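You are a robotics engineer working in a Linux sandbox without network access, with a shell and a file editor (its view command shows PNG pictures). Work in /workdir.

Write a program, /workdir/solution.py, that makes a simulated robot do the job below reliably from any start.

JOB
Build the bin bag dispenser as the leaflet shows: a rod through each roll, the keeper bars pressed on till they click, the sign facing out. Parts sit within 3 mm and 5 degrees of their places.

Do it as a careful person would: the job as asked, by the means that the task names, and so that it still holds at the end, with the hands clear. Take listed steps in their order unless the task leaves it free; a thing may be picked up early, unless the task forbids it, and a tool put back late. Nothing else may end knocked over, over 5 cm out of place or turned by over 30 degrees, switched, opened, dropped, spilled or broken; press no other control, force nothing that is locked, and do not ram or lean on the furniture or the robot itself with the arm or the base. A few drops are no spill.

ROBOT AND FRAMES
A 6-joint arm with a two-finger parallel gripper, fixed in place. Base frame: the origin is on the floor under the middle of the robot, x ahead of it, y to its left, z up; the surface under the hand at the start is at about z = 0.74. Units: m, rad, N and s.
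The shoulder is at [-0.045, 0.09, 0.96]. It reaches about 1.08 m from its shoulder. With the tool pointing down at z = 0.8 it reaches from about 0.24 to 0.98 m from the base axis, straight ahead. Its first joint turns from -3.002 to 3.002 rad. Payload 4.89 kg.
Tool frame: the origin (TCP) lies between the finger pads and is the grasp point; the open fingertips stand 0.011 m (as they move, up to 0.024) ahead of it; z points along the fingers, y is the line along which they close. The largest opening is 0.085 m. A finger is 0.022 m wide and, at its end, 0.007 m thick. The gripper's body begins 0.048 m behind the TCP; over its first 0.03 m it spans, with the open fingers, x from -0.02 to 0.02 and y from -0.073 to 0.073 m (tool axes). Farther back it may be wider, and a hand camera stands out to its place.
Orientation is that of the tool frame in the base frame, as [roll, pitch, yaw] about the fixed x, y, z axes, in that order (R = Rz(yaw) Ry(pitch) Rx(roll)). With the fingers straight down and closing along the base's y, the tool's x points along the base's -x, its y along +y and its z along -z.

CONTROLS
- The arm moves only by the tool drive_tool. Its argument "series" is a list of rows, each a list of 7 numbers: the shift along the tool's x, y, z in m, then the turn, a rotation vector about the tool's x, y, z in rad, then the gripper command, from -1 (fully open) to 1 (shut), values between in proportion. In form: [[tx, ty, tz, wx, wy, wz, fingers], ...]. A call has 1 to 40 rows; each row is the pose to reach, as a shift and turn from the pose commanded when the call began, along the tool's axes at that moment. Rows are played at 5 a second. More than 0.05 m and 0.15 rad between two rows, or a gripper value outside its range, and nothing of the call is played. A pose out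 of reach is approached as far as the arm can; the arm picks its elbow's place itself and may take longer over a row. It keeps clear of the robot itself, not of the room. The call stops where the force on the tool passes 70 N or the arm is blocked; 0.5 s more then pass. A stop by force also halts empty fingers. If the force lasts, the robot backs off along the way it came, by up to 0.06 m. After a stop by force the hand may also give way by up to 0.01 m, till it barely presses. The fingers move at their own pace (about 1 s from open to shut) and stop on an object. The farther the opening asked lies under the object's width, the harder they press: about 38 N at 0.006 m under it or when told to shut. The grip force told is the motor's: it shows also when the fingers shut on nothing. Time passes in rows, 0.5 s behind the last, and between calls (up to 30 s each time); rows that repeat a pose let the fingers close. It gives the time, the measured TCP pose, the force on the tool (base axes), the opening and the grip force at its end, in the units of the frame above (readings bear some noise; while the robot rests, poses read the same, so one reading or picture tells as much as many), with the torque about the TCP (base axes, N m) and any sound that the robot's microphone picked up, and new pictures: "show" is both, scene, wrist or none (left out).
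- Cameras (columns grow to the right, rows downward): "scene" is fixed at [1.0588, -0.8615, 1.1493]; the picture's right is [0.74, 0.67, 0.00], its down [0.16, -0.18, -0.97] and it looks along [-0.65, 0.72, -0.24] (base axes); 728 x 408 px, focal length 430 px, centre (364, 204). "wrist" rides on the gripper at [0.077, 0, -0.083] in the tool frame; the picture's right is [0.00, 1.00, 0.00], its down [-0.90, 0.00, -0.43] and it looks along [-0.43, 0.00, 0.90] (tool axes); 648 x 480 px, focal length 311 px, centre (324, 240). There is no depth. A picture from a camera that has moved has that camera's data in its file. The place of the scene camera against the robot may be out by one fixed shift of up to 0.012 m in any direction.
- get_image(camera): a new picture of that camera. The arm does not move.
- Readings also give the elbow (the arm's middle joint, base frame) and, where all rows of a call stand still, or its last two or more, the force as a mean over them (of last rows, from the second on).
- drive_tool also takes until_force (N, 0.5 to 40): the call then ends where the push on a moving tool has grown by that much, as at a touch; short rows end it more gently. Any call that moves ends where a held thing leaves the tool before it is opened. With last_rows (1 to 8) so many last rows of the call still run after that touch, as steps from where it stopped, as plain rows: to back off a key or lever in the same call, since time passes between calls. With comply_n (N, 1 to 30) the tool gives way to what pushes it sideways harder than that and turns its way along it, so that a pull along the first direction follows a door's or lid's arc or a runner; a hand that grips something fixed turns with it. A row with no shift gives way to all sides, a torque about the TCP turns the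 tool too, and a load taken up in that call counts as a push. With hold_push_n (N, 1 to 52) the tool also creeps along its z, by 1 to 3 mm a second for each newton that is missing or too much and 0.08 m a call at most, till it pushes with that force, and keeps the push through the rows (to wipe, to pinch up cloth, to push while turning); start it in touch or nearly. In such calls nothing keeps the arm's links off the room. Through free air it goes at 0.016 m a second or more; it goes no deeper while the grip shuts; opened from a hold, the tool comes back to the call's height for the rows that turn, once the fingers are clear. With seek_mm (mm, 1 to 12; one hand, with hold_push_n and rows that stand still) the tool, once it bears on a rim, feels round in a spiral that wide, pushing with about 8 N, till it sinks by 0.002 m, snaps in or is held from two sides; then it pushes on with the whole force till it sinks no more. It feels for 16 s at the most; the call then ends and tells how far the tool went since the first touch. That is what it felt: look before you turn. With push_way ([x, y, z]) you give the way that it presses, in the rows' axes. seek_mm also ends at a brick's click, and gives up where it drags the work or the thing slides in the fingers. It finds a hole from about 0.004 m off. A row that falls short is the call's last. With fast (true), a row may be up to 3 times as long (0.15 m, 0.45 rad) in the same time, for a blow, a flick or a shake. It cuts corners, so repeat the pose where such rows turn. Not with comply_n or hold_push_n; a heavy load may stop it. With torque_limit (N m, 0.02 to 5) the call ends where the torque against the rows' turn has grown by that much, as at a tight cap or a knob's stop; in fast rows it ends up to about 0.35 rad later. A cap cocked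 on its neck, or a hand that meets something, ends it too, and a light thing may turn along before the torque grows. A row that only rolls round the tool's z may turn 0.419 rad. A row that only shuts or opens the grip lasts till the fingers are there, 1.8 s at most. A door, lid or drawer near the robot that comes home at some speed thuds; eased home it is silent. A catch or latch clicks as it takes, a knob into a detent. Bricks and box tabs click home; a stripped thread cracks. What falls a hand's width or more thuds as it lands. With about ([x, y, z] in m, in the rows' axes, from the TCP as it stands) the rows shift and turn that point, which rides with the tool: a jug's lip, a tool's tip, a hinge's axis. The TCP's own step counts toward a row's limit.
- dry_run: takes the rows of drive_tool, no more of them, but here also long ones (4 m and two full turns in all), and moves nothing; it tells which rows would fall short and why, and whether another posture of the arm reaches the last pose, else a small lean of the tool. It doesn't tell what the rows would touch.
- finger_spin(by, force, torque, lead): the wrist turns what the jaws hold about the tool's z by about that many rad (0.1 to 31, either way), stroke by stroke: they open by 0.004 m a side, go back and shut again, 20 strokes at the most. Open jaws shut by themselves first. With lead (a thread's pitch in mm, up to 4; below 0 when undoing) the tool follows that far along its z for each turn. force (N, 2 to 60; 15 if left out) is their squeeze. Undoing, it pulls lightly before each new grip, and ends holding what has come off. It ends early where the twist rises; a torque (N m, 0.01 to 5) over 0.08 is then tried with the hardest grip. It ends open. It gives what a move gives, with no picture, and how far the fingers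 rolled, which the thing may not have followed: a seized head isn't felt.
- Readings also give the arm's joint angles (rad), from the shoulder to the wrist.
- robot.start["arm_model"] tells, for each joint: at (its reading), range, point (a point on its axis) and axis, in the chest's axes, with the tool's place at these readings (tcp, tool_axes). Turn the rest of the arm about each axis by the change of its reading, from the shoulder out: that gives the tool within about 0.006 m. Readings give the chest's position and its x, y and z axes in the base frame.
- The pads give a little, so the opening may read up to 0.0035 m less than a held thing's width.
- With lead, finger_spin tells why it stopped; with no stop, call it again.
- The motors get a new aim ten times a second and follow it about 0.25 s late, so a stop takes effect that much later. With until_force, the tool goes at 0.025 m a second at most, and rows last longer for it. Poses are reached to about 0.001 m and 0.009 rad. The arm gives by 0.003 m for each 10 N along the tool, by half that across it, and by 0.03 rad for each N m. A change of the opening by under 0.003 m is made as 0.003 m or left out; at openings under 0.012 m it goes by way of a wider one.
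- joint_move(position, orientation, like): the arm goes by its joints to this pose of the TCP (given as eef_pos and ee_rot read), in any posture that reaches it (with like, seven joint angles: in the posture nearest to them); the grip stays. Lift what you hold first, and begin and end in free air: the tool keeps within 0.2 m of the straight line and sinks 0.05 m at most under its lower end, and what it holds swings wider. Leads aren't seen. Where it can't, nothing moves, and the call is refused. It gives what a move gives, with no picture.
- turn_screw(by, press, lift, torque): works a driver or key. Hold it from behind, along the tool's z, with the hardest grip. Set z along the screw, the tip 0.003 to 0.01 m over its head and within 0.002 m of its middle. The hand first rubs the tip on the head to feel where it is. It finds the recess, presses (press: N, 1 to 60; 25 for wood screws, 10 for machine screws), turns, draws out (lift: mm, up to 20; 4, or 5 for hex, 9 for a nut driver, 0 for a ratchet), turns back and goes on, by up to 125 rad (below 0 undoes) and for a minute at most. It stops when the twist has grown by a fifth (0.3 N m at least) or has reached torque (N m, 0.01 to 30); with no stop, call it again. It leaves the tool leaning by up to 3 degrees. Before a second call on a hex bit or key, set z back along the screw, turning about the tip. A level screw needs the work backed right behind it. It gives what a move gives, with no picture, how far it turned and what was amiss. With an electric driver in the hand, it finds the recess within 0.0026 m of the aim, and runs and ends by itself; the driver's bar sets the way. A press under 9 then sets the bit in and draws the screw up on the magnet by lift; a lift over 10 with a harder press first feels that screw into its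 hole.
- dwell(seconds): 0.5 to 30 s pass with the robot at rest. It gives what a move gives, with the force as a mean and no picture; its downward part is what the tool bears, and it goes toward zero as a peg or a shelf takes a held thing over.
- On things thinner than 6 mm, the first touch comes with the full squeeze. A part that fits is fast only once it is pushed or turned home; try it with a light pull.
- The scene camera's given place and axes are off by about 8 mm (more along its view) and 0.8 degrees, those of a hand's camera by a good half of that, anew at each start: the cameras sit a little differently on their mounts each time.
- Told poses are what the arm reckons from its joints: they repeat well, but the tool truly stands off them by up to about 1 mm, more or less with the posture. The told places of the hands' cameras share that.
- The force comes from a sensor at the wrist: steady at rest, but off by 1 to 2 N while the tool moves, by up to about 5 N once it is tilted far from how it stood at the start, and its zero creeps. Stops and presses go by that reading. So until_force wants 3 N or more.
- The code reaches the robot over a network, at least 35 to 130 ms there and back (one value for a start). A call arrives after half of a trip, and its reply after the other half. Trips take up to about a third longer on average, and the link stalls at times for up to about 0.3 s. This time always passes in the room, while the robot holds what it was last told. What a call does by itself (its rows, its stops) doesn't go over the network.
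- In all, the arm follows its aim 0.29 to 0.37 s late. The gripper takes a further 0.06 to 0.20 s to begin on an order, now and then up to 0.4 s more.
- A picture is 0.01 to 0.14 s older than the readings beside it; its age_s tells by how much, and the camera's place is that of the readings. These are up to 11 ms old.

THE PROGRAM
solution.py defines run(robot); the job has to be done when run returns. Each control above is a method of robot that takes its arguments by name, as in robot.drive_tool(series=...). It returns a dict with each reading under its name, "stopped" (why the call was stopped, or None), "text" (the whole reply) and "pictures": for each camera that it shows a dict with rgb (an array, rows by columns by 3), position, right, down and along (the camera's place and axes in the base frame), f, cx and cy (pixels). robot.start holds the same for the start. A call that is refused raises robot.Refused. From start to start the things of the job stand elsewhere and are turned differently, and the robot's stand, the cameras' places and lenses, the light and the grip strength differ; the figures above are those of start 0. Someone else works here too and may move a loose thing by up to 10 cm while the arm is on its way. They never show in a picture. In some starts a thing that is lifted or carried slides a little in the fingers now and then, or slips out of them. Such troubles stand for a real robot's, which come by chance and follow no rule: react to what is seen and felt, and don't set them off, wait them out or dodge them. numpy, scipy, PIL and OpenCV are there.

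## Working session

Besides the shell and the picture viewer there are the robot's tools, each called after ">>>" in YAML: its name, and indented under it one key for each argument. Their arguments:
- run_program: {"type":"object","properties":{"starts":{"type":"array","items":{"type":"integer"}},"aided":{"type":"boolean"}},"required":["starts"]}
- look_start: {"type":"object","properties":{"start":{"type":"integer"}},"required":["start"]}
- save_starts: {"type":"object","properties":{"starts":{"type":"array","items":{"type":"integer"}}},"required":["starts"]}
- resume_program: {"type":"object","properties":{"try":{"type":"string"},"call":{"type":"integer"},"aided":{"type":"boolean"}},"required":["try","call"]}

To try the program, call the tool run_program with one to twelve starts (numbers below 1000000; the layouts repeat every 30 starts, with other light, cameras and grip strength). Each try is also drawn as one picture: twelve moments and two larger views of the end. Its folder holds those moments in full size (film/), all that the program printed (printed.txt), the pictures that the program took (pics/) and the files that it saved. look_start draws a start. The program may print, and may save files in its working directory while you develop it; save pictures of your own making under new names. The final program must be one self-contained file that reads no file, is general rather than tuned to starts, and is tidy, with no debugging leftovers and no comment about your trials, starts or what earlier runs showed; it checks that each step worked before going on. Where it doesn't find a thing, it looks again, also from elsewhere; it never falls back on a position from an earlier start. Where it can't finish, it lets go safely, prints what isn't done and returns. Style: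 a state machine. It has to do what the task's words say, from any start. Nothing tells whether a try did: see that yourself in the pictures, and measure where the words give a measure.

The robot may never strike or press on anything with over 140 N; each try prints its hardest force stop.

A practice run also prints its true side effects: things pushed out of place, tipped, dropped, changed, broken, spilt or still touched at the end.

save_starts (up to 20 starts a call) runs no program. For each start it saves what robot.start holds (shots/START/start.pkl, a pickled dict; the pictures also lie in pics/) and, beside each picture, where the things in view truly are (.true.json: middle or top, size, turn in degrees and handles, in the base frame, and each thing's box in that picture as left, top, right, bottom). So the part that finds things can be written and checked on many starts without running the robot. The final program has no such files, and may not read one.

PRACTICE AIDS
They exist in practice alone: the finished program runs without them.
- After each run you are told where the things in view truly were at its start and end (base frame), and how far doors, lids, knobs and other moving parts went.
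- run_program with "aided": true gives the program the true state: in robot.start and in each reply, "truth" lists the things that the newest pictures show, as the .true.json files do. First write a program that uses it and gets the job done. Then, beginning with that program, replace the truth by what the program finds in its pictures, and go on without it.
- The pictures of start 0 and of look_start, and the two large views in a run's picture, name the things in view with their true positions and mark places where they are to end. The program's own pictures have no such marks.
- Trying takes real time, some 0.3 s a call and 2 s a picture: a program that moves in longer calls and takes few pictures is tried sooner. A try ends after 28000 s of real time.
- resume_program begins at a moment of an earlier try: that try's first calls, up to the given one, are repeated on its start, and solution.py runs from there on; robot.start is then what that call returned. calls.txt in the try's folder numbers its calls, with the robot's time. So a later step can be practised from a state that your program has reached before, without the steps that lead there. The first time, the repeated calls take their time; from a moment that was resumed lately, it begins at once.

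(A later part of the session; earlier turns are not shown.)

```bash
cd /workdir; cat src/f_pilot.py src/g_worker.py
```

```text
# ---------------------------------------------------------------- getting about

def straddle(frame, along, depth, width, way, lean=0.0, tilt=0.0):
    """A tool pose across a long part, the fingertips `depth` past a point of the frame's y axis.

    The hand faces along `way` times that axis, leans along it and tilts about it.
    """
    R = frame.R @ turn((0, tilt, 0)) @ hand_axes(way * math.pi / 2, lean)
    return Pose(frame @ (0, along, 0) + R[:, 2] * (depth - tips_ahead(width)), R)


def raised(pose, height):
    """The pose drawn back upwards, in the plane between the fingers."""
    closing = pose.R[:, 1]
    return pose.moved(height * unit(UP - closing * closing[2]))


def cheapest(options, trouble):
    """Of (cost, choice) pairs, the least sum of cost and trouble, with its choice."""
    best = math.inf, None
    for cost, choice in sorted(options, key=lambda option: option[0]):
        if cost >= best[0]:
            break
        best = min(best, (cost + trouble(choice), choice), key=lambda option: option[0])
    return best


class Pilot:
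    """Chooses and drives ways for the hand that keep it, and what it holds, clear of the known things."""

    CRUISE = 0.185       # on long ways nothing hangs lower than this over the table

    def __init__(self, robot, bench):
        self.arm, self.bench, self.kinematics = Arm(robot), bench, Kinematics(robot.start)
        self.camera = Camera(self.arm.picture(), self.arm.pose)
        self.track()

    def track(self, pose=None):
        """Puts the model of the hand where the hand is, or at a pose that is being weighed."""
        self.bench.hand.pose = pose or self.arm.pose

    def look(self):
        view = View(self.arm.picture(), self.arm.opening, self.camera)
        self.arm.pose = view.told @ self.camera.mount.inv()
        self.track()
        return view

    def room(self, pose, opening, limit, ignore=(), floor=0.0):
        """The clearance of the arm, the hand and its load at this pose, as far as it is under `limit`."""
        hand, radius = self.bench.hand, self.kinematics.LINK_RADIUS
        hand.shape = hand_shape(round(opening * 1000))
        self.track(pose)
        scene = [p for p in self.bench.scene if p not in ignore]
        moving, links = [hand] + [p for p in scene if p.goes_with(hand)], self.kinematics.links(pose)
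        lowest = min(links[:, 2].min() - radius, *((p.pose @ p.shape.corners)[:, 2].min() for p in moving))
        room = min(limit, lowest - self.bench.table.pose.p[2] - floor)
        for thing in scene:
            if room > -0.002 and thing not in moving:
                room = min(thing.shape.gap(thing.pose.inv() @ links, room + radius) - radius,
                           *(p.gap(thing, room) for p in moving))
        self.track()
        return room

    def trouble(self, poses, opening, ignore=()):
        """How awkward these poses are: 0 where they are roomy and easy to reach, infinite where they cannot be."""
        spare = min(self.kinematics.spare(pose) for pose in poses)
        room = 0.008
        for pose in poses:
            if spare < 0 or (room := self.room(pose, opening, room, ignore)) < -0.001:
                return math.inf
        return 2 * max(0.0, 1 - spare / 0.025) + 5 * (1 - room / 0.008) ** 2

    def route(self, goal, opening):
        """Poses along the first clear way to the goal: the direct one if it is near, else up, across and down."""
        here, kin = self.arm.aim, self.kinematics
        spare = min(0.0, kin.spare(here), kin.spare(goal)) - 0.004
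        rises = [None] * int(distances(here, goal)[0] < 0.2) + [0.2, 0.24, 0.29, 0.35, 0.42]
        for margin, rise in product((0.01, 0.002), rises):
            tight = [min(margin, self.room(pose, opening, 0.02) - 0.002) for pose in (here, goal)]
            if rise is None:
                legs = [(kin.sweep(here, goal), min(tight), 0.0)]
            else:
                tops = [max(p.p[2], TABLE_Z + rise) for p in (here, goal)]
                up, down = ([kin.drawn_in(p.at_height(z)) for z in (min(p.p[2] + 0.05, top), top)]
                            for p, top in zip((here, goal), tops))
                legs = [(straight(here, up[0]), tight[0], 0.0), (straight(*up), tight[0], 0.0),
                        (kin.sweep(up[1], down[1]), margin + 0.002, self.CRUISE - 0.012),
                        (straight(down[1], down[0]), tight[1], 0.0), (straight(down[0], goal), tight[1], 0.0)]
            if all(kin.spare(pose) > spare and self.room(pose, opening, need, floor=floor) >= need - 1e-9
                   for way, need, floor in legs for pose in steps(way, 0.02)):
                return [pose for way, _, _ in legs if sum(distances(way(0), way(1))) > 1e-4 for pose in steps(way)]
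        return None

    def travel(self, goal, opening=None):
        """Goes to a pose in free air, changing the opening of an empty hand on the way."""
        if opening is not None:
            self.arm.asked = opening
        route = self.route(goal, max(self.arm.opening, self.arm.asked))
        if route is None:
            raise Setback("there is no clear way for the hand")
        if not self.arm.follow(route or [goal]):
            raise Setback("the arm was held up on its way")
        self.track()

    def aimed_at(self, point, distance, heading, lean):
        """The tool pose that shows the point in the part of the picture that the fingers leave free."""
        R = hand_axes(heading, lean)
        eye = point - distance * R @ self.camera.mount.R @ unit((0, -0.3, 1))
        return Pose(eye - R @ self.camera.mount.p, R)

    def ring(self, point, distance):
        """Up to four poses that show a point from different sides."""
        def clear(pose):
            return self.kinematics.spare(pose) > 0.005 and self.room(pose, Arm.FULL_OPENING, 0.03) > 0.025

        poses = []
        for swing in (-1.5, 0.0, 1.5, math.pi):
            slants = ((heading_of(point) + swing, 0.35), (heading_of(point) + swing + math.pi, -0.65),
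                      (heading_of(point) + swing, 0.1), (heading_of(point) + swing + math.pi, -0.4))
            choices = (self.kinematics.drawn_in(self.aimed_at(point, distance, *slant)) for slant in slants)
            poses.append(next(filter(clear, choices), None))
        return [pose for pose in poses if pose]

    def viewpoints(self, part, distance, heading, side=None):
        """Poses from which the part can be seen, the best first.

        `heading` is the way to face if possible, and `side` a direction from the part in which the eye has to be.
        """
        opening = self.arm.opening if self.load else Arm.FULL_OPENING
        clear, ranked = self.camera.beside_hand(opening), []
        points = part.pose @ part.shape.probes[::max(1, len(part.shape.probes) // 60)]
        for swing, lean in product(np.radians(np.arange(-180, 180, 30)), (-0.75, -0.15, 0.05, 0.25, 0.45)):
            pose = self.aimed_at(part.centre, distance, heading + swing, lean)
            eye = pose @ self.camera.mount @ self.camera.error
            if side is not None and unit(eye.p - part.centre) @ side < 0.5:
                continue
            if self.kinematics.spare(pose) < 0.01 or self.room(pose, opening, 0.03) < 0.025:
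                continue
            lengths = np.linalg.norm(points - eye.p, axis=1)
            self.track(pose)
            hidden = cast([p for p in self.bench.scene if not p.goes_with(part)], eye.p,
                          (points - eye.p) / lengths[:, None])[0] < lengths - 0.02
            self.track()
            seen = View.sample(clear, self.camera.project(eye.inv() @ points)[0][None])[0] * ~hidden
            ranked.append((4 * seen.mean() - 0.4 * abs(swing) - abs(lean + 0.1), heading + swing, pose))
        chosen = []
        for _, facing, pose in sorted(ranked, key=lambda entry: -entry[0]):
            if all(abs(wrap(facing - other)) > 1.0 for other, _ in chosen):
                chosen.append((facing, pose))
        return [pose for _, pose in chosen]

    def look_from(self, pose):
        self.travel(pose, None if self.load else Arm.FULL_OPENING)
        return self.look()

    @property
    def load(self):
        return next((part for part in self.bench.parts if part.carrier is self.bench.hand), None)

    @property
    def heading(self):
        return heading_of(-self.arm.pose.R[:, 0])


# ---------------------------------------------------------------- handling parts

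Grip = namedtuple("Grip", "pose opening")

BOTH_WAYS = (1, -1)
HOVER = 0.06
FAN, WIDE_FAN = (5, 30, 55, 80), (-70, -45, -20, 5, 30, 55, 80, 105, 130)
FAN_MIDDLE, FAN_REACH = (0.42, 0.45), 0.62


def turned_round(pose, way):
    return pose @ flat(0, 0, 0, 0 if way > 0 else math.pi)


def tilted(pose, tilt):
    return pose @ Pose(R=turn((0, tilt, 0)))


def near(a, b):
    return np.linalg.norm(a.p - b.p) < 0.008 and abs(a.R[:, 1] @ b.R[:, 1]) > 0.998


class Worker:
    """Finds, takes, carries and lets go of parts."""

    def __init__(self, robot):
        self.bench = Bench()
        self.pilot = Pilot(robot, self.bench)
        self.arm = self.pilot.arm

    # ------------------------------------------------------------ looking

    def scan(self, azimuths):
        """Pictures of the table from two rings of places round the robot."""
        shots = []
        for ring, (radius, rise, lean) in enumerate(((0.54, 0.45, -0.15), (0.74, 0.42, 0.3))):
            for azimuth in np.radians(azimuths[::-1] if ring else azimuths):
                pose = Pose(level(azimuth) * radius + UP * (TABLE_Z + rise), hand_axes(azimuth, lean))
                self.pilot.travel(self.pilot.kinematics.drawn_in(pose), None if self.pilot.load else Arm.FULL_OPENING)
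                shots.append((self.arm.picture(), self.arm.opening))
        return shots

    def views(self, shots):
        return [View(picture, opening, self.pilot.camera) for picture, opening in shots]

    def seek(self, thing):
        """Looks for a lost thing round its last place, then all over the table."""
        find = self.bench.find_again if thing.width else self.bench.find
        centre = thing.centre
        for distance, reach in ((0.4, 0.22), (0.52, 0.4)):
            views = [self.pilot.look_from(pose) for pose in self.pilot.ring(centre, distance)]
            if len(views) > 1 and find(views, thing, centre, reach):
                return
        find(self.views(self.scan(FAN)), thing, FAN_MIDDLE, FAN_REACH)

    def look(self):
        """A new view; gives up the step if it shows that something on the table has been moved."""
        view = self.pilot.look()
        gone = self.bench.gone(view)
        for thing in gone:
            self.bench.lose(thing)
        if gone:
            raise Setback("no longer in its place: " + ", ".join(thing.name for thing in gone))
        return view

    def locate(self, part, heading=None, distance=0.34, side=None):
        """Looks at a part from above and takes its place from the view, which it returns."""
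        bench = self.bench
        if not part.known:
            raise Setback(f"the {part.name} has not been found")
        if part in bench.rods:
            heading = min((upright(part.pose).yaw + half_turn for half_turn in (0, math.pi)),
                          key=lambda across: abs(wrap(across - self.pilot.heading)))
        elif side is None and part.on_end and not part.round:
            side = part.pose.R[:, 0] * math.copysign(1, -self.arm.pose.R[:, 2] @ part.pose.R[:, 0])
        chain = dict.fromkeys([bench.root(part)] + [part.carrier] * part.threaded + [part])
        missing, facing = part, heading_of(part.centre) if heading is None else heading
        for pose in self.pilot.viewpoints(part, distance, facing, side)[:2]:
            self.pilot.travel(pose, None if self.pilot.load else Arm.FULL_OPENING)
            view = self.look()
            missing = next((p for p in chain if not bench.confirm([view], p)), None)
            if missing is None:
                return view
        bench.lose(missing)
        raise Setback(f"the {missing.name} is not where it was")

    # ------------------------------------------------------------ taking

    def best_grip(self, part, grips, onward):
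        """The grip that is easiest both to take and, by `onward(part in hand)`, to go on with, after its trouble."""
        def trouble(grip):
            in_hand, group = grip.pose.inv() @ part.pose, self.bench.group(part)
            own = self.pilot.trouble([raised(grip.pose, height) for height in (0, 0.015, 0.03)], grip.opening, group)
            if own < math.inf:
                own = max(own, self.pilot.trouble([grip.pose], part.width_along(in_hand.R[1]), group))
            return own + onward(in_hand) if own < math.inf else own

        return cheapest([(cost, grip) for cost, grip in grips if grip.pose.R[2, 2] < -0.25], trouble)

    def choose_grip(self, part, grips, onward):
        _, grip = self.best_grip(part, grips, onward)
        if grip is None:
            raise Setback(f"there is no room to take the {part.name}")
        return grip

    def above(self, pose, height):
        return self.pilot.kinematics.drawn_in(raised(pose, height))

    def hover(self, part, grip):
        """Brings the open hand over a part, and makes sure that the part has not been moved meanwhile."""
        bench, located = self.bench, part.pose
        for second_try in (False, True):
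            self.pilot.travel(self.above(grip.pose, HOVER), grip.opening)
            view = self.look()
            sharp = bench.confirm_as_one(view, bench.root(part))
            seen = evidence([view], bench.scene, part, slack=4.0)
            if seen.colour > 0.5 and (second_try or sharp and seen.sides > 0.4) and near(part.pose, located):
                return
            self.locate(part)
            if not near(part.pose, located):
                break
        raise Setback(f"the {part.name} is not under the hand")

    def grasp(self, part, grip):
        """Comes down on a part that has been located and shuts the fingers on it."""
        arm, on_part = self.arm, part.pose.inv() @ grip.pose
        self.hover(part, grip)
        goal = grip.pose.moved((part.pose @ on_part).p - grip.pose.p) if part.round else part.pose @ on_part
        arm.move(raised(goal, 0.03))
        if not arm.feel(goal, 7):
            raise Setback(f"the fingers met something on the way down to the {part.name}")
        arm.grip(0.0)
        self.pilot.track()
        if not self.holds(part):
            raise Setback(f"the fingers did not shut on the {part.name}")

    def take(self, part, grip):
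        self.grasp(part, grip)
        part.berths = [(part.carrier, part.local)]
        part.put_on(self.bench.hand)
        part.local = self.squared(part)
        self.withdraw()
        self.measure_load(self.pilot.look())

    @staticmethod
    def squared(part):
        """The pose of a part in the hand once the pads have lined it up between them."""
        R, middle = part.local.R, part.shape.middle
        grip_point = vec(middle[0], part.local.inv().p[1], middle[2])
        for axis in [1] if part.round else np.argsort(np.abs(R[1]))[:2]:
            R = turn(np.cross(R[:, axis], unit(R[:, axis] * (1, 0, 1)))) @ R
        return Pose((part.local @ grip_point) * (1, 0, 1) - R @ grip_point, R)

    def spanned(self, part):
        """The width of a part between the pads."""
        return part.width_along(self.bench.hand.pose.R[:, 1] @ part.pose.R)

    def holds(self, part):
        return -0.0036 < self.arm.opening - self.spanned(part) < 0.003

    def measure_load(self, view):
        """Takes from the view how the held part sits in the fingers."""
        part = self.pilot.load
        if not self.holds(part):
            raise Setback(f"the {part.name} has slipped out")
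        if not self.bench.confirm_held(view, part):
            raise Setback(f"the {part.name} sits askew in the fingers")

    # ------------------------------------------------------------ putting down

    def choose_place(self, in_hand, places, opening, ignore):
        """Of (cost, pose) pairs for a held part, the one that is easiest for the hand, with its trouble."""
        def trouble(place):
            tool = place @ in_hand.inv()
            return self.pilot.trouble([tool, raised(tool, 0.015), raised(tool, 0.035)], opening, ignore)

        return cheapest(places, trouble)

    def bring(self, holder, places, opening, heights):
        """Brings the held part over its place on the holder, looking at both from each of the heights.

        `places` gives the (cost, pose) pairs to choose from. Returns the tool pose that puts the part there.
        """
        bench, part, root = self.bench, self.pilot.load, self.bench.root(holder)
        for _ in range(3):
            _, place = self.choose_place(part.local, places(), opening, bench.group(part))
            if place is None or not holder.known:
                raise Setback(f"there is no room to put the {part.name} down")
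            on_holder = holder.pose.inv() @ place
            part.berths[1:] = [(holder, on_holder)]
            for height in heights:
                self.pilot.travel(self.above(holder.pose @ on_holder @ part.local.inv(), height))
                view, before = self.pilot.look(), holder.centre
                self.measure_load(view)
                if not bench.confirm_as_one(view, root) or np.linalg.norm(holder.centre - before) > 0.01:
                    self.locate(root)
                    break
            else:
                return holder.pose @ on_holder @ part.local.inv()
        raise Setback(f"the {holder.name} cannot be made out under the {part.name}")

    def let_go(self, carrier, opening, pose=None):
        """Opens the fingers and draws them clear; the part is then on the carrier."""
        self.pilot.track()
        self.pilot.load.put_on(carrier, pose)
        self.arm.grip(opening)
        self.withdraw()

    def withdraw(self):
        here = self.arm.aim
        self.arm.move(raised(here, 0.03), 0.012, rest=0)
        self.arm.move(self.above(here, HOVER))
        self.pilot.track()

    def put_back(self):
        """Sets the held part down by feel where it was taken from; where it then lies has to be seen."""
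        part = self.pilot.load
        (carrier, local), opening = part.berths[0], self.spanned(part) + 0.01
        tilts = np.radians(np.arange(0, 360, 15)) if part.round else [0]
        places = [(0, tilted(carrier.pose @ local, tilt)) for tilt in tilts]
        _, place = self.choose_place(part.local, places, opening, self.bench.group(part))
        goal = (place or carrier.pose @ local) @ part.local.inv()
        self.pilot.travel(self.above(goal, 0.05))
        self.arm.feel(raised(goal, -0.004), 5)
        self.let_go(carrier, opening, carrier.pose @ local)
        self.bench.lose(part)
```

```bash
cd /workdir; sed -n 1,300p src/h_job.py
```

```text
# ---------------------------------------------------------------- the job

class State(Enum):
    SURVEY = "find the parts"
    PLATE = "stand a side plate in its channel"
    LAY = "lay a roll in the rack"
    THREAD = "thread a rod into the roll"
    CENTRE = "push the rod through the roll"
    HANG = "hang the roll in its notches"
    KEEPER = "press a keeper bar on"
    SIGN = "stand the sign in its slot"
    UPEND = "stand a fallen part on its end"
    SHELVE = "put the sign back in the rack"
    INSPECT = "check the dispenser"
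    RECOVER = "get clear and look again"
    END = "end"


class Job(Worker):
    """The state machine. Each state does one step, checks it, and returns the state that follows."""

    ATTEMPTS = 7

    def __init__(self, robot):
        super().__init__(robot)
        self.done = set()
        self.surveyed = False
        self.kept = None         # a part that has stayed in the hand through one setback

    def run(self):
        handlers = {State.SURVEY: self.survey, State.PLATE: self.fit_plate, State.LAY: self.lay_roll,
                    State.THREAD: self.thread_rod, State.CENTRE: self.centre_rod, State.HANG: self.hang_roll,
                    State.KEEPER: self.press_keeper, State.SIGN: self.fit_sign, State.UPEND: self.upend,
                    State.SHELVE: self.shelve, State.INSPECT: self.inspect, State.RECOVER: self.recover}
        visits, state = Counter(), self.next_state()
        while state is not State.END:
            step = state, len(self.done)
            visits[step] += 1
            if visits[step] > self.ATTEMPTS * (2 if state is State.RECOVER else 1):
                break
            try:
                state = handlers[state]()
            except Setback as setback:
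                print(f"Setback while trying to {state.value}: {setback}.")
                state = State.RECOVER
        self.finish()

    def next_state(self):
        """The leaflet's first step that is not done."""
        bench = self.bench
        if not self.surveyed:
            return State.SURVEY
        if self.first_open(bench.plates):
            return State.PLATE
        if roll := self.first_open(bench.rolls):
            rod = self.rod_in(roll)
            if rod and abs(rod.local.p[1]) < 0.004:
                return State.HANG
            if roll.carrier is not bench.rack or abs(roll.local.p[1]) > 0.035 and not self.pilot.load:
                return State.LAY
            return State.CENTRE if rod else State.THREAD
        if self.first_open(bench.keepers):
            return State.KEEPER
        return State.INSPECT if bench.sign in self.done else State.SIGN

    def first_open(self, parts):
        return next((part for part in parts if part not in self.done), None)

    def rod_in(self, roll):
        return next((rod for rod in self.bench.rods if rod.carrier is roll and not rod.lost), None)

    # ------------------------------------------------------------ survey

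    def survey(self):
        bench, pilot = self.bench, self.pilot
        for azimuths, middle, reach in ((FAN, FAN_MIDDLE, FAN_REACH), (WIDE_FAN, (0.15, 0.0), 1.0)):
            shots = self.scan(azimuths)
            pilot.camera.learn_grey([picture for picture, _ in shots])
            if bench.find(self.views(shots), bench.base, middle, reach, slack=3.0):
                self.calibrate(shots)
                views = self.views(shots)
                for thing in bench.parts:
                    if thing.lost:
                        bench.find(views, thing, middle, reach)
                bench.calibrate(views, WIDE[1:], View.of_fingers(shots, pilot.camera))
            if not any(thing.lost for thing in bench.parts if thing is not bench.leaflet):
                self.surveyed = True
                return self.next_state()
        raise Setback("not seen: " + ", ".join(thing.name for thing in bench.parts if thing.lost))

    def calibrate(self, shots):
        """Adds pictures of the base from several sides, and finds from them how the camera sits on its mount."""
        bench, pilot, found = self.bench, self.pilot, self.bench.base.pose
        centre = bench.base.centre
        for swing, distance, lean in ((1.5, 0.40, 0.0), (0.0, 0.38, 0.25), (-1.5, 0.40, -0.25), (-2.5, 0.42, -0.1)):
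            pose = pilot.aimed_at(centre, distance, heading_of(centre) + swing, lean)
            pose = pose.at_height(max(pose.p[2], TABLE_Z + 0.3))
            pilot.travel(pilot.kinematics.drawn_in(pose))
            shots.append((self.arm.picture(), self.arm.opening))
        views = self.views(shots)
        for fingers in (View.of_fingers(shots, pilot.camera), None):
            bench.calibrate(views, (20, 14, 11) + WIDE, fingers)
            if all(bench.borne_out([view], bench.base) for view in views[-4:]):
                pilot.camera.mask_margin = 3
                return
            pilot.camera.error, bench.base.pose = Pose(), found
        raise Setback("the pictures of the base do not agree")

    # ------------------------------------------------------------ side plates, keeper bars and the sign

    def free_channels(self):
        taken = [np.sign(plate.local.p[0]) for plate in self.bench.plates if plate in self.done]
        return [side * CHANNEL_X for side in BOTH_WAYS if side not in taken]

    def bare_plate(self):
        bench = self.bench
        return next(p for p in bench.plates if not any(k.carrier is p for k in bench.keepers if k in self.done))

    def places(self, part):
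        """The (cost, pose) pairs of where a flat part may end."""
        base = self.bench.base.pose
        if part is self.bench.sign:
            return [(0, base @ flat(0, SIGN_SLOT_Y, FLOOR, math.pi / 2))]
        if part in self.bench.plates:
            poses = [base @ flat(x, 0, FLOOR) for x in self.free_channels()]
        else:
            plate = self.bare_plate().pose
            poses = [Pose(plate @ (0, 0, PLATE_H - KEEPER_SKIRT), upright(plate).R)]
        return [(0, turned_round(pose, way)) for pose, way in product(poses, BOTH_WAYS)]

    def edge_grip(self, part, places):
        """The least trouble with which a flat part goes from its upper edge to one of the places, and that grip."""
        aside, depth = {"side plate": (0.036, 0.022), "keeper bar": (0.036, 0.0115), "sign": (0.0, 0.010)}[part.name]
        top, grips = part.pose @ Pose((0, 0, part.shape.hi[2])), []
        for way, lean, end in product(BOTH_WAYS, np.arange(-4, 5) * 0.15, (-1, 1)[:1 + bool(aside)]):
            pose = straddle(top, end * way * aside, depth - 0.008 * abs(lean), part.width, way, lean)
            cost = 3 * max(abs(lean), math.acos(np.clip(-pose.R[2, 2], -1, 1))) + 3 * (end > 0)
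            grips.append((cost, Grip(pose, part.width + 0.016)))
        return self.best_grip(part, grips, lambda in_hand: self.choose_place(in_hand, places, part.width + 0.01, [part])[0])

    def fetch_flat(self, part):
        """Takes a flat part by its upper edge; tells whether it can be had so."""
        if self.pilot.load:
            return abs(part.local.R[1, 0]) > 0.9 and part.local.R[2, 2] < 0
        if part is self.bench.sign:
            if abs(part.pose.R[2, 0]) > 0.4:
                return False
            self.read_sign()
        elif part in self.bench.keepers and part.tumbled:
            self.read_keeper(part)
        else:
            self.locate(part)
        _, grip = self.edge_grip(part, self.places(part))
        if grip:
            self.take(part, grip)
        return grip is not None

    def insert(self, holder, places, entry, force):
        """Pushes the held part down into or onto its holder, which it enters by `entry`."""
        arm, part = self.arm, self.pilot.load
        opening, heights = self.spanned(part) + 0.01, (entry + 0.1, entry + 0.012)
        for nudge in (0, 0, 0.0015, -0.0015):
            goal = self.bring(holder, places, opening, heights)
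            place, goal = goal @ part.local, goal.moved(nudge * part.pose.R[:, 0 if part.on_end else 1])
            arm.move(raised(goal, entry + 0.004))
            arm.sounds.clear()
            arm.feel(raised(goal, -0.01 - 0.0003 * force), force, 0.0025)
            if not self.clicked():
                self.measure_load(self.pilot.look())
            if self.clicked() or (part.pose @ part.shape.corners - place @ part.shape.corners)[:, 2].max() < 0.55 * entry:
                self.let_go(holder, opening, place)
                return
            arm.move(raised(arm.aim, entry), 0.008)
            heights = heights[-1:]
        raise Setback(f"the {part.name} does not go home")

    def clicked(self):
        return any(word in sound for sound in self.arm.sounds for word in ("snap", "click"))

    def seated(self, part, view):
        """Tells whether the view shows the part in the nearest of its places."""
        seen = part.pose
        part.pose = min((place for _, place in self.places(part)), key=lambda place: sum(distances(place, seen)))
        proof = evidence([view], self.bench.scene, part, slack=2.0)
        if distances(seen, part.pose)[0] < 0.0025 and proof.sides > 0.6 and proof.ends > 0.4 and proof.colour > 0.6:
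            return True
        part.pose = seen
        return False

    def fit_plate(self):
        plate = self.first_open(self.bench.plates)
        if not self.fetch_flat(plate):
            return State.UPEND
        self.insert(self.bench.base, lambda: self.places(plate), CHANNEL_TOP - FLOOR, 14)
        if not self.seated(plate, self.locate(plate, self.pilot.heading)):
            raise Setback("the side plate is not down in its channel")
        self.done.add(plate)
        return self.next_state()

    def press_keeper(self):
        keeper, plate = self.first_open(self.bench.keepers), self.bare_plate()
        if not self.pilot.load:
            self.locate(plate, self.bench.base.pose.yaw + math.pi / 2)
        if not self.fetch_flat(keeper):
            return State.UPEND
        self.insert(plate, lambda: self.places(keeper), KEEPER_SKIRT, 30)
        for along in (0, 0.07, -0.07):
            if not self.clicked():
                self.push_down(keeper, along, 35)
        if not self.clicked():
            raise Setback("the keeper bar did not click")
        self.done.add(keeper)
        return self.next_state()

    def read_keeper(self, keeper):
        """Locates a keeper bar that has tumbled and finds its groove; if none shows, it lies on it."""
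        def merit(pose):
            keeper.pose = pose
            return max(0.2 * pose.R[2, 2], *(view.groove(keeper, self.bench.scene) for view in views))

        across = upright(keeper.pose)
        views = [self.locate(keeper, across.yaw, 0.26, way * across.R[:, 0]) for way in BOTH_WAYS]
        keeper.pose = max([keeper.flipped(0, quarter * math.pi / 2, 0) for quarter in range(4)], key=merit)
        keeper.tumbled = False

    def push_down(self, part, along, force):
        """Presses on the top of a part with the shut fingertips."""
        top = part.pose @ Pose((0, 0, part.shape.hi[2]))
        _, pose = cheapest([(0, straddle(top, along, 0, 0, way)) for way in BOTH_WAYS],
                           lambda pose: self.pilot.trouble([pose, raised(pose, 0.03)], 0, [part]))
        if pose is None:
            raise Setback(f"there is no room to press on the {part.name}")
        self.pilot.travel(self.above(pose, 0.03), 0.0)
        self.arm.move(raised(pose, 0.012))
        self.arm.feel(raised(pose, -0.006 - 0.0003 * force), force, 0.0025)
        self.withdraw()

    def fit_sign(self):
        base, sign = self.bench.base, self.bench.sign
        if not self.fetch_flat(sign):
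            return State.SHELVE if sign.on_end and not self.pilot.load else State.UPEND
        self.insert(base, lambda: self.places(sign), SIGN_SLOT_TOP - FLOOR, 12)
        if not self.seated(sign, self.locate(sign, base.pose.yaw + math.pi / 2)):
            raise Setback("the sign is not down in its slot")
        self.done.add(sign)
        return self.next_state()

    def read_sign(self):
        """Locates the sign and makes sure on which of its faces, and which way up, its print is."""
        sign = self.bench.sign
        for _ in range(2):
            view = self.locate(sign, heading_of(sign.pose.R[:, 0]), 0.3, -sign.pose.R[:, 0])
            for _ in range(2):
                if view.blue_field(sign, self.bench.scene) > 0.08:
                    return
                sign.pose = sign.flipped(math.pi, 0, 0)
            sign.pose = sign.flipped(0, 0, math.pi)
        raise Setback("the print on the sign cannot be made out")

    # ------------------------------------------------------------ flat parts that have fallen over

    @staticmethod
    def end_grips(part):
        """Leaning grips towards an end of a flat part, across whichever of its faces the fingers can get at."""
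        grips = []
        for quarter, way, lean, aside, bite in product(range(4), BOTH_WAYS, (0.6, 0.45, 0.3, -0.6), (0.036, 0.054),
                                                       (0.014, 0.009, 0.0052, 0.004, 0.0032)):
            frame = tilted(Pose(part.centre, part.pose.R), quarter * math.pi / 2)
            width, height = 2 * part.shape.half[[2, 0] if quarter % 2 else [0, 2]]
            pose = straddle(frame @ Pose((0, 0, height / 2 - bite + 0.0115 * math.sin(abs(lean)))),
                            -np.sign(lean) * way * aside, 0, width, way, lean)
            cost = 2 * abs(lean - 0.55) + 20 * aside + 1500 * max(0, 0.006 - bite) - 100 * bite + 3 * (1 - frame.R[2, 2])
            grips.append((cost, Grip(pose, width + 0.013)))
        return grips

    def stands(self, part):
        """Where a flat part can stand on its end and then be taken by its upper edge.

        Returns the holder, how far the part enters it, and (cost, pose on the holder) pairs.
        """
        bench, before, stands = self.bench, part.local, []
        onward = self.shelves() if part is bench.sign else self.places(part)
        if part in bench.plates:
            holder, slots, floor, top = bench.base, self.free_channels(), FLOOR, CHANNEL_TOP
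        else:
            holder, floor, top = bench.rack, RACK_FLOOR, RIB_TOP
            slots = (-RACK_PITCH, 0) if part is bench.sign else (-RACK_PITCH / 2,)
        for x, yaw, way in product(slots, np.arange(0, 4, 1 if part in bench.keepers else 2) * math.pi / 2, BOTH_WAYS):
            stand = flat(x, 0, floor + part.shape.hi[1], yaw) @ Pose(R=turn((way * math.pi / 2, 0, 0)))
            stand, troubles = stand @ Pose(-part.shape.middle), []
            part.pose = holder.pose @ stand
            for _ in range(1 + (part is bench.sign)):
                troubles.append(min(self.edge_grip(part, onward)[0], 30))
                part.pose = part.flipped(0, math.pi, 0)
            stands.append((sum(troubles), stand))
        part.local = before
        return holder, top - floor, stands
```

```bash
cd /workdir; sed -n 300,600p src/h_job.py; cat dev/lg; cat dev/rp.py; cat dev/ed.py
```

```text
    def upend(self):
        """Stands a flat part on its end, where the fingers can change their grip for one on its upper edge."""
        bench = self.bench
        part = self.first_open([*bench.plates, *bench.keepers, bench.sign])
        holder, entry, stands = self.stands(part)

        def places():
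            return [(cost, holder.pose @ stand) for cost, stand in stands]

        def onward(in_hand):
            return self.choose_place(in_hand, places(), part.width_along(in_hand.R[1]) + 0.01, [part])[0]

        if not self.pilot.load:
            self.take(part, self.choose_grip(part, self.end_grips(part), onward))
        self.insert(holder, places, entry, 10 if part in bench.plates else 5)
        part.put_on(bench.astray)
        return self.next_state()

    def shelves(self):
        return [(0, turned_round(self.bench.rack.pose @ flat(x, 0, RACK_FLOOR), way))
                for x, way in product((-RACK_PITCH, 0), BOTH_WAYS)]

    def shelve(self):
        """Turns the sign from its end onto its lower edge, as its slot has no room for a hand that leans."""
        bench, sign = self.bench, self.bench.sign
        _, grip = self.edge_grip(sign, self.shelves())
        if grip is None:
            return State.UPEND
        self.take(sign, grip)
        self.insert(bench.rack, self.shelves, RIB_TOP - RACK_FLOOR, 5)
        sign.put_on(bench.astray)
        return self.next_state()

    # ------------------------------------------------------------ rolls and rods

    def roll_grips(self, roll, opening, depth):
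        """Slanting grips near the top of a standing roll, or grips from above on a lying one."""
        if not roll.on_end:
            return [(3 * abs(lean) + 3 * abs(tilt),
                     Grip(straddle(upright(roll.pose), 0, depth, roll.width, way, lean, tilt), opening))
                    for way, lean, tilt in product(BOTH_WAYS, (0, 0.2, -0.2, 0.4, -0.4), (0, 0.35, -0.35))]
        frame = Pose(roll.centre, STANDING.R)
        return [(3 * abs(lean - 0.72) + 0.3 * (way < 0) + 40 * (0.032 - below),
                 Grip(straddle(frame, below - ROLL_HALF, 0.014, roll.width, way, way * lean, tilt), opening))
                for way, lean, below, tilt in product(BOTH_WAYS, (0.6, 0.72, 0.85, 1.0), (0.032, 0.022),
                                                      np.radians(np.arange(0, 360, 10)))]

    @staticmethod
    def towards_hand(in_hand):
        """A round part's pose in the hand, turned about its own axis so that its z axis is on the hand's side."""
        return upright(in_hand, -UP)

    def fetch_roll(self, roll, places, openings, depth):
        """Takes a roll with a grip that suits the places; `openings` are those for taking it and for letting go."""
        @lru_cache(None)
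        def onward(key):
            in_hand = Pose(key[:3], np.reshape(key[3:], (3, 3)))
            return self.choose_place(in_hand, places(), openings[1], self.bench.group(roll))[0]

        def key_of(in_hand):
            pose = self.towards_hand(in_hand)
            return tuple(np.r_[pose.p, pose.R.ravel()].round(3) + 0.0)

        self.take(roll, self.choose_grip(roll, self.roll_grips(roll, openings[0], depth), lambda p: onward(key_of(p))))

    def lay_roll(self):
        bench, arm, roll = self.bench, self.arm, self.first_open(self.bench.rolls)

        def places():
            return [(2 * abs(tilt) + 30 * abs(shift),
                     turned_round(tilted(bench.rack.pose @ Pose((-RACK_PITCH / 2, shift, CRADLE_Z)), tilt), way))
                    for way, tilt, shift in product(BOTH_WAYS, (0, 0.25, -0.25, 0.5, -0.5), (0, 0.02, -0.02))]

        if not self.pilot.load:
            self.locate(roll, distance=0.4)
            self.fetch_roll(roll, places, (0.07, 0.062), 0.012)
        roll.local = self.towards_hand(roll.local)
        goal = self.bring(bench.rack, places, 0.062, (0.14,))
        self.pilot.travel(self.above(goal, 0.035))
        arm.feel(raised(goal, -0.008), 4.5)
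        self.pilot.track()
        lying = bench.rack.pose.inv() @ roll.pose
        way = lying.R[1, 1]
        self.let_go(bench.rack, 0.062, turned_round(bench.rack.pose @ flat(-RACK_PITCH / 2, lying.p[1], CRADLE_Z), way))
        self.locate(roll)
        return self.next_state()

    def choose_stroke(self, roll, in_hand, ignore):
        """The side and tilt from which the held rod goes best into the roll.

        Returns the trouble and a frame in the roll's mouth whose y axis points into the bore.
        """
        def trouble(mouth):
            poses = [mouth @ Pose((0, depth - ROD_HALF, 0)) @ in_hand.inv() for depth in (-0.02, 0.06, 0.11, 0.135)]
            return self.pilot.trouble(poses + [raised(poses[0], 0.04), raised(poses[-1], 0.03)], 0.02, ignore)

        mouths = [(1.5 * abs(tilt), tilted(turned_round(upright(roll.pose), way), tilt) @ Pose((0, -ROLL_HALF, 0)))
                  for way, tilt in product(BOTH_WAYS, np.radians(np.arange(-50, 51, 10)))]
        return cheapest(mouths, trouble)

    def fetch_rod(self, roll):
        """Takes a rod with the hand leaning along it, so that the hand stays clear of the roll at the end."""
        bench = self.bench
        rods = [rod for rod in bench.rods if rod.known and not rod.threaded]
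        rods.sort(key=lambda rod: rod.carrier is not bench.astray)
        if not rods:
            raise Setback("there is no rod to be had")
        self.locate(bench.root(rods[0]))
        _, lean = min((self.choose_stroke(roll, straddle(Pose(), -0.036, 0.008, 2 * ROD_R, 1, lean).inv(), [roll])[0]
                       + 5 * (0.52 - lean), lean) for lean in (0.52, 0.44))

        def trouble(choice):
            rod, grip = choice
            return self.pilot.trouble([raised(grip.pose, height) for height in (0, 0.03, HOVER)], grip.opening, [rod])

        choices = [(2 * abs(tilt) + 250 * (0.01 - depth),
                    (rod, Grip(straddle(upright(rod.pose), -way * 0.036, depth, rod.width, way, lean, tilt), 0.022)))
                   for rod, way, depth, tilt in product(rods, BOTH_WAYS, (0.01, 0.008, 0.006, 0.001),
                                                        (0, 0.12, -0.12, 0.35, -0.35, 0.6, -0.6))
                   if bench.root(rod) is bench.root(rods[0])]
        _, choice = cheapest(choices, trouble)
        if choice is None:
            raise Setback("there is no room to take a rod")
        self.take(*choice)

    def thread_rod(self):
        bench, arm, roll = self.bench, self.arm, self.first_open(self.bench.rolls)
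        if not self.pilot.load:
            self.fetch_rod(roll)
        rod = self.pilot.load
        rod.local = self.towards_hand(turned_round(rod.local, -rod.local.R[0, 1]))
        self.locate(roll)
        _, mouth = self.choose_stroke(roll, rod.local, [roll, rod])
        if mouth is None:
            raise Setback("there is no room to thread the rod")

        def inside(depth):
            return mouth @ Pose((0, depth - ROD_HALF, 0)) @ rod.local.inv()

        self.pilot.travel(inside(-0.02))
        for depth in (-0.014, -0.008):
            arm.move(inside(depth))
            view = self.look()
            self.measure_load(view)
        if evidence([view], bench.scene, roll).colour < 0.4:
            raise Setback(f"the {roll.name} is not in front of the rod")
        arm.move(inside(-0.005))
        rod.berths[1:] = [(roll, roll.pose.inv() @ upright(Pose(roll.centre, mouth.R)) @ Pose((0, 0, -ROLL_SAG)))]
        if not arm.feel(inside(0.025), 6) or self.pushed_along(roll, 0.025 * mouth.R[:, 1]):
            arm.move(inside(-0.02), 0.01)
            raise Setback("the rod missed the bore")
        rod.put_on(roll, upright(mouth) @ Pose((0, 0.135 - ROD_HALF, -ROLL_SAG)))
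        self.push_rod(rod, arm.aim.moved(0.11 * mouth.R[:, 1]))
        return self.next_state()

    def pushed_along(self, roll, shift):
        """Tells whether a new view shows the roll shifted so, rather than where it was."""
        view, before, merits = self.pilot.look(), roll.pose, []
        for pose in (before.moved(shift), before):
            roll.pose = pose
            fit([view], self.bench.scene, [Freedom(roll, (0.001, 0.001, 0.001, 0, 0, 0))], FINE)
            merits.append(sum(evidence([view], self.bench.scene, roll)))
        roll.pose = before.moved(shift) if merits[0] > merits[1] + 0.3 else before
        return merits[0] > merits[1] + 0.3

    def push_rod(self, rod, goal):
        """Pushes the gripped rod on to the place that it has been given in its roll, and lets go of it."""
        self.arm.feel(goal, 8)
        rod.pose = rod.pose.moved(self.arm.aim.p - goal.p)
        self.arm.grip(0.022)
        self.withdraw()
        self.locate(rod)

    def centre_rod(self):
        """Takes the rod by the end that sticks out, lines it up with the bore and pushes it to the middle."""
        arm, roll = self.arm, self.first_open(self.bench.rolls)
        rod = self.rod_in(roll)
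        inward = upright(turned_round(roll.pose, -rod.local.p[1]))
        rod.pose = upright(turned_round(rod.pose, rod.pose.R[:, 1] @ inward.R[:, 1]))
        centred = inward @ Pose((0, 0, -ROLL_SAG))

        def onward(in_hand):
            return self.pilot.trouble([raised(centred @ in_hand.inv(), height) for height in (0, 0.03)], 0.022, [rod])

        grips = [(2 * abs(tilt) + 2 * abs(lean) + (way < 0) + 250 * (0.008 - depth),
                  Grip(straddle(rod.pose, 0.014 - ROD_HALF, depth, rod.width, way, lean, tilt), 0.026))
                 for way, lean, tilt, depth in product(BOTH_WAYS, (0, 0.25, -0.25), (0, 0.3, -0.3, 0.6, -0.6), (0.008, 0.004))]
        self.grasp(rod, self.choose_grip(rod, grips, onward))
        centred = upright(turned_round(roll.pose, -rod.local.p[1])) @ Pose((0, 0, -ROLL_SAG))
        goal = centred.moved(UP * 0.0025) @ rod.pose.inv() @ arm.aim
        arm.move(goal.moved(-abs(rod.local.p[1]) * centred.R[:, 1]), 0.008, rest=0)
        rod.pose = centred
        self.push_rod(rod, goal)
        return self.next_state()

    def hang_roll(self):
        bench, arm, roll = self.bench, self.arm, self.first_open(self.bench.rolls)
        rod, notch = self.rod_in(roll), NOTCH_PITCH * (1 - bench.rolls.index(roll))

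        def places():
            return [(0, turned_round(bench.base.pose @ flat(0, notch, ROD_Z, math.pi / 2), way)) for way in BOTH_WAYS]

        if not self.pilot.load:
            self.fetch_roll(roll, places, (0.062, 0.058), 0.009)
        roll.local, rod.pose = self.towards_hand(roll.local), rod.pose
        clear = FLOOR + PLATE_H + ROD_R + ROLL_SAG - ROD_Z
        goal = self.bring(bench.base, places, 0.058, (clear + 0.1, clear + 0.04))
        rod_centred = goal.moved(-rod.local.p[1] * (goal @ roll.local).R[:, 1])
        arm.move(raised(rod_centred, clear + 0.005))
        if not arm.feel(raised(rod_centred, -0.0005), 5):
            raise Setback("the rod does not go into its notches")
        arm.move(raised(goal, -0.0005))
        arm.feel(raised(goal, -ROLL_SAG), 4)
        place = goal @ roll.local
        self.let_go(bench.base, 0.058, place.moved(-UP * ROLL_SAG))
        rod.pose = place
        self.locate(rod)
        if max(abs((place.inv() @ part.centre)[1]) for part in (roll, rod)) < 0.002:
            self.done.add(roll)
        return self.next_state()

    # ------------------------------------------------------------ checking, recovering and ending

    def inspect(self):
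        bench = self.bench
        views = [self.locate(bench.base, bench.base.pose.yaw + swing) for swing in (math.pi / 2, 0)]
        for part in list(self.done):
            if evidence(views, bench.scene, part, slack=2.0).sides < 0.45:
                self.done.discard(part)
        return State.END

    def recover(self):
        """Draws the hand back, sets down a part that it cannot go on with, and looks for what is lost."""
        bench, arm, load = self.bench, self.arm, self.pilot.load
        if load and not self.holds(load):
            self.pilot.track()
            bench.lose(load)
        if not self.pilot.load and arm.asked == 0:
            arm.grip(min(arm.opening + 0.01, Arm.FULL_OPENING))
        if arm.pose.p[2] < TABLE_Z + 0.18:
            self.withdraw()
        if self.pilot.load and (load is self.kept or not bench.confirm_held(self.pilot.look(), load, 2)):
            self.put_back()
        self.kept = self.pilot.load
        for thing in bench.parts if self.surveyed else ():
            if thing.lost and thing is not bench.leaflet:
                self.seek(thing)
        return self.next_state()

    def finish(self):
        """Leaves the hand empty, open and high up, and says what is not done."""
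        bench, pilot = self.bench, self.pilot
        try:
            if pilot.load and self.holds(pilot.load):
                self.put_back()
            pilot.travel(pilot.kinematics.drawn_in(self.arm.aim.at_height(TABLE_Z + 0.35)), Arm.FULL_OPENING)
        except Setback as setback:
            print(f"The hand is not clear: {setback}.")
        missing = [part.name for part in (*bench.plates, *bench.rolls, *bench.keepers, bench.sign) if part not in self.done]
        print("Not done: " + ", ".join(missing) + "." if missing else "The dispenser is built.")


def run(robot):
    Job(robot).run()
#!/bin/bash
# dev/lg RUN_START [from-call] [to-call] : short log
r=${1%_*}; s=${1#*_}; [ "$r" = "$1" ] && s='*'
d=$(ls -d /workdir/runs/$(printf %03d $r)_start$s); awk -v n=${2:-0} -v m=${3:-99999} '{ if (match($0,/^    \.[0-9]+/)) c=substr($0,6,RLENGTH-5)+0; if (c>=n && c<=m) print }' $d/log.txt | ( [ -n "$ALL" ] && cat || grep -vP '^    \.[0-9]* t=[0-9.]* [0-9]*r  .*o=[0-9.]*$' ) | sed 's/STOP stopped in row \([0-9]*\): the force on the tool changed.*/TOUCH \1/' | cut -c1-170
"""offline: restore a Job at a snapshot of a run"""
import glob
exec(open('dev/lib.py').read())
_s=open('dev/spy.py').read(); exec(_s[:_s.index('RESUME=None')])
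def rundir(r):
    a=str(r).split('_'); return glob.glob(f'runs/{int(a[0]):03d}_start'+(a[1] if len(a)>1 else '*'))[0]
def dec(l):
    l=dict(l)
    if l.get('pictures'): l['pictures']={c:dict(p,rgb=cv2.imdecode(p['rgb'],1)) if np.ndim(p['rgb'])<3 else p for c,p in l['pictures'].items()}
    return l
class Stop(Exception): pass
class Fake:
    class Refused(Exception): pass
    def __init__(s,rec,n=0): s.rec=rec; s.start=dec(rec[0][2]); s.n=n; s.live=False
    def __getattr__(s,name):
        def call(**kw):
            if not s.live or s.n+1>=len(s.rec) or s.rec[s.n+1][0]!=name: raise Stop((s.n,name))
            s.n+=1; return dec(s.rec[s.n][2])
        return call
class Run:
    def __init__(s,r): s.dir=rundir(r); s.rec,s.models=pickle.load(open(s.dir+'/rec.pkl','rb'))
    def snap(s,n,tag=''):
        c=[m for m in s.models if m[0]<=n and tag in m[1]]
        return c[-1]
    def job(s,n,tag=''):
        m=s.snap(n,tag); f=Fake(s.rec,n); j=Job(f); load_state(j,m[2])
        k=n
        while 'eef_pos' not in s.rec[k][2]: k-=1
        j.arm.read(dec(s.rec[k][2]))
        if s.rec[n][2].get('pictures'): j.arm.pose=told_pose(s.rec[n][2]['pictures']['wrist'])@j.pilot.camera.mount.inv()
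        j.arm.aim=j.arm.pose; j.pilot.track(); return j
    def view(s,n,j):
        k=n
        while 'opening' not in s.rec[k][2]: k-=1
        return View(dec(s.rec[n][2])['pictures']['wrist'],s.rec[k][2]['opening'],j.pilot.camera)
    def show(s,ns,scale=1,tag='',crop=None):
        ims=[]
        for n in ns:
            j=s.job(n,tag); im=draw(s.view(n,j),j.bench.scene,scale=scale)
            if crop: im=im[crop[1]*scale:crop[3]*scale,crop[0]*scale:crop[2]*scale].copy()
            cv2.putText(im,str(n),(5,18),0,0.6,(0,255,255),2); ims.append(im)
        return ims
def save(ims,cols=2,path='v/a.png'):
    while len(ims)%cols and len(ims)>cols: ims=ims+[ims[0]*0]
    cv2.imwrite(path,np.vstack([np.hstack(ims[i:i+cols]) for i in range(0,len(ims),cols)]))
if __name__=='__main__' and len(sys.argv)>2 and sys.argv[0].endswith('rp.py'):
    save(Run(sys.argv[1]).show([int(a) for a in sys.argv[2:]],scale=2 if len(sys.argv)==3 else 1))
def sub(f,a,b,c=1):
    f={'a':'src/a_geom.py','b':'src/b_shapes.py','c':'src/c_vision.py','d':'src/d_arm.py','e':'src/e_bench.py','f':'src/f_pilot.py','g':'src/g_worker.py','h':'src/h_job.py'}.get(f,f)
    s=open(f).read(); assert s.count(a)>=1,(f,a); open(f,'w').write(s.replace(a,b) if c==0 else s.replace(a,b,c))
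def cut(f,a,b,new):
    f={'a':'src/a_geom.py','b':'src/b_shapes.py','c':'src/c_vision.py','d':'src/d_arm.py','e':'src/e_bench.py','f':'src/f_pilot.py','g':'src/g_worker.py','h':'src/h_job.py'}.get(f,f)
    s=open(f).read(); i=s.index(a); k=s.index(b,i+1) if b else len(s); open(f,'w').write(s[:i]+new+s[k:])
```

>>> run_program:
  starts: [2,4,5]
  aided: true

```text
start 2: the program ran to its end; ended at 24 s after 16 calls; force stops 0; side effects: none; picture: runs/020_start2/film.png
truly, at the start (base frame, m): dispenser base middle [0.449, 0.497, 0.752], turned -36.0 degrees; side plate middle [0.571, 0.354, 0.779], turned -42.0 degrees; side plate middle [0.605, 0.324, 0.779], turned -42.0 degrees; rod middle [0.287, 0.69, 0.76], turned -47.0 degrees; black bag roll middle [0.162, 0.746, 0.822], turned 136.0 degrees; rod middle [0.315, 0.661, 0.76], turned -47.0 degrees; green bag roll middle [0.269, 0.915, 0.822], turned 10.0 degrees; rod middle [0.342, 0.631, 0.76], turned -47.0 degrees; blue bag roll middle [0.067, 0.7, 0.822], turned 100.0 degrees; colour sign middle [0.639, 0.294, 0.764], turned -132.0 degrees; keeper bar middle [0.671, 0.235, 0.748], turned 140.0 degrees; keeper bar middle [0.714, 0.178, 0.748], turned 128.0 degrees; rod rest middle [0.315, 0.66, 0.751], turned 43.0 degrees
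truly, at the end (base frame, m): dispenser base middle [0.449, 0.497, 0.752], turned -36.0 degrees; side plate middle [0.571, 0.354, 0.779], turned -42.0 degrees; side plate middle [0.605, 0.324, 0.779], turned -42.0 degrees; rod middle [0.287, 0.69, 0.76], turned -47.0 degrees; black bag roll middle [0.162, 0.746, 0.822], turned 136.0 degrees; rod middle [0.315, 0.661, 0.76], turned -47.0 degrees; green bag roll middle [0.269, 0.915, 0.822], turned 10.0 degrees; rod middle [0.342, 0.631, 0.76], turned -47.0 degrees; blue bag roll middle [0.067, 0.7, 0.822], turned 100.0 degrees; colour sign middle [0.639, 0.294, 0.764], turned -132.0 degrees; keeper bar middle [0.671, 0.235, 0.748], turned 140.0 degrees; keeper bar middle [0.714, 0.178, 0.748], turned 128.0 degrees
 File "solution.py", line 2291, in g
    r=f(self,*a,**k); show(self,r,*a,**k); return r
  File "solution.py", line 1220, in find
    for rank, motion in enumerate(search(views, group, centre, reach, yaws, 16)):
                                  ~~~~~~^^^^^^^^^^^^^^^^^^^^^^^^^^^^^^^^^^^^^^^
  File "solution.py", line 798, in search
    alike = view.likeness(kind) if kind != NOTHING else unlike[view]
            ~~~~~~~~~~~~~^^^^^^
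  File "solution.py", line 527, in likeness
    self.maps[paint] = self.within(*BANDS[paint])
                                    ~~~~~^^^^^^^
KeyError: np.int64(1)

start 4: the program ran to its end; ended at 22 s after 16 calls; force stops 0; side effects: none; picture: runs/020_start4/film.png
truly, at the start (base frame, m): dispenser base middle [0.448, 0.47, 0.752], turned -44.0 degrees; side plate middle [0.546, 0.358, 0.779], turned -45.0 degrees; side plate middle [0.578, 0.326, 0.779], turned -45.0 degrees; rod middle [0.236, 0.661, 0.76], turned -42.0 degrees; black bag roll middle [0.102, 0.695, 0.822], turned -103.0 degrees; rod middle [0.266, 0.634, 0.76], turned -42.0 degrees; green bag roll middle [0.317, 0.871, 0.822], turned -31.0 degrees; rod middle [0.296, 0.608, 0.76], turned -42.0 degrees; blue bag roll middle [0.21, 0.751, 0.822], turned -64.0 degrees; colour sign middle [0.61, 0.295, 0.764], turned -135.0 degrees; keeper bar middle [0.702, 0.289, 0.748], turned -31.0 degrees; keeper bar middle [0.709, 0.152, 0.748], turned 151.0 degrees; plate rack middle [0.578, 0.326, 0.75], turned -45.0 degrees
truly, at the end (base frame, m): dispenser base middle [0.448, 0.47, 0.752], turned -44.0 degrees; side plate middle [0.546, 0.358, 0.779], turned -45.0 degrees; side plate middle [0.578, 0.326, 0.779], turned -45.0 degrees; rod middle [0.236, 0.661, 0.76], turned -42.0 degrees; black bag roll middle [0.102, 0.695, 0.822], turned -103.0 degrees; rod middle [0.266, 0.634, 0.76], turned -42.0 degrees; green bag roll middle [0.317, 0.871, 0.822], turned -31.0 degrees; rod middle [0.296, 0.608, 0.76], turned -42.0 degrees; blue bag roll middle [0.21, 0.751, 0.822], turned -64.0 degrees; colour sign middle [0.61, 0.295, 0.764], turned -135.0 degrees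; keeper bar middle [0.702, 0.289, 0.748], turned -31.0 degrees; keeper bar middle [0.709, 0.152, 0.748], turned 151.0 degrees
 File "solution.py", line 2291, in g
    r=f(self,*a,**k); show(self,r,*a,**k); return r
  File "solution.py", line 1220, in find
    for rank, motion in enumerate(search(views, group, centre, reach, yaws, 16)):
                                  ~~~~~~^^^^^^^^^^^^^^^^^^^^^^^^^^^^^^^^^^^^^^^
  File "solution.py", line 798, in search
    alike = view.likeness(kind) if kind != NOTHING else unlike[view]
            ~~~~~~~~~~~~~^^^^^^
  File "solution.py", line 527, in likeness
    self.maps[paint] = self.within(*BANDS[paint])
                                    ~~~~~^^^^^^^
KeyError: np.int64(1)

start 5: the program ran to its end; ended at 25 s after 16 calls; force stops 0; side effects: none; picture: runs/020_start5/film.png
truly, at the start (base frame, m): dispenser base middle [0.564, 0.43, 0.752], turned -43.0 degrees; side plate middle [0.668, 0.322, 0.779], turned -45.0 degrees; side plate middle [0.7, 0.29, 0.779], turned -45.0 degrees; rod middle [0.368, 0.63, 0.76], turned -33.0 degrees; black bag roll middle [0.254, 0.512, 0.822], turned -140.0 degrees; rod middle [0.402, 0.609, 0.76], turned -33.0 degrees; green bag roll middle [0.496, 0.802, 0.822], turned 87.0 degrees; rod middle [0.436, 0.587, 0.76], turned -33.0 degrees; blue bag roll middle [0.257, 0.698, 0.822], turned -73.0 degrees; colour sign middle [0.732, 0.258, 0.764], turned -135.0 degrees; keeper bar middle [0.781, 0.208, 0.748], turned -48.0 degrees; keeper bar middle [0.841, 0.124, 0.748], turned -75.0 degrees; slide clicker middle [0.124, 0.76, 0.749], turned -49.0 degrees; travel mouse middle [0.039, 0.81, 0.754], turned -40.0 degrees; notepad middle [0.219, 0.849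, 0.75], turned -35.0 degrees; rod rest middle [0.403, 0.608, 0.751], turned 57.0 degrees
truly, at the end (base frame, m): dispenser base middle [0.564, 0.43, 0.752], turned -43.0 degrees; side plate middle [0.668, 0.322, 0.779], turned -45.0 degrees; side plate middle [0.7, 0.29, 0.779], turned -45.0 degrees; rod middle [0.368, 0.63, 0.76], turned -33.0 degrees; black bag roll middle [0.254, 0.512, 0.822], turned -140.0 degrees; rod middle [0.402, 0.609, 0.76], turned -33.0 degrees; green bag roll middle [0.496, 0.802, 0.822], turned 87.0 degrees; rod middle [0.436, 0.587, 0.76], turned -33.0 degrees; blue bag roll middle [0.257, 0.698, 0.822], turned -73.0 degrees; colour sign middle [0.732, 0.258, 0.764], turned -135.0 degrees; keeper bar middle [0.781, 0.208, 0.748], turned -48.0 degrees; keeper bar middle [0.841, 0.124, 0.748], turned -75.0 degrees
 File "solution.py", line 2291, in g
    r=f(self,*a,**k); show(self,r,*a,**k); return r
  File "solution.py", line 1220, in find
    for rank, motion in enumerate(search(views, group, centre, reach, yaws, 16)):
                                  ~~~~~~^^^^^^^^^^^^^^^^^^^^^^^^^^^^^^^^^^^^^^^
  File "solution.py", line 798, in search
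    alike = view.likeness(kind) if kind != NOTHING else unlike[view]
            ~~~~~~~~~~~~~^^^^^^
  File "solution.py", line 527, in likeness
    self.maps[paint] = self.within(*BANDS[paint])
                                    ~~~~~^^^^^^^
KeyError: np.int64(1)
```

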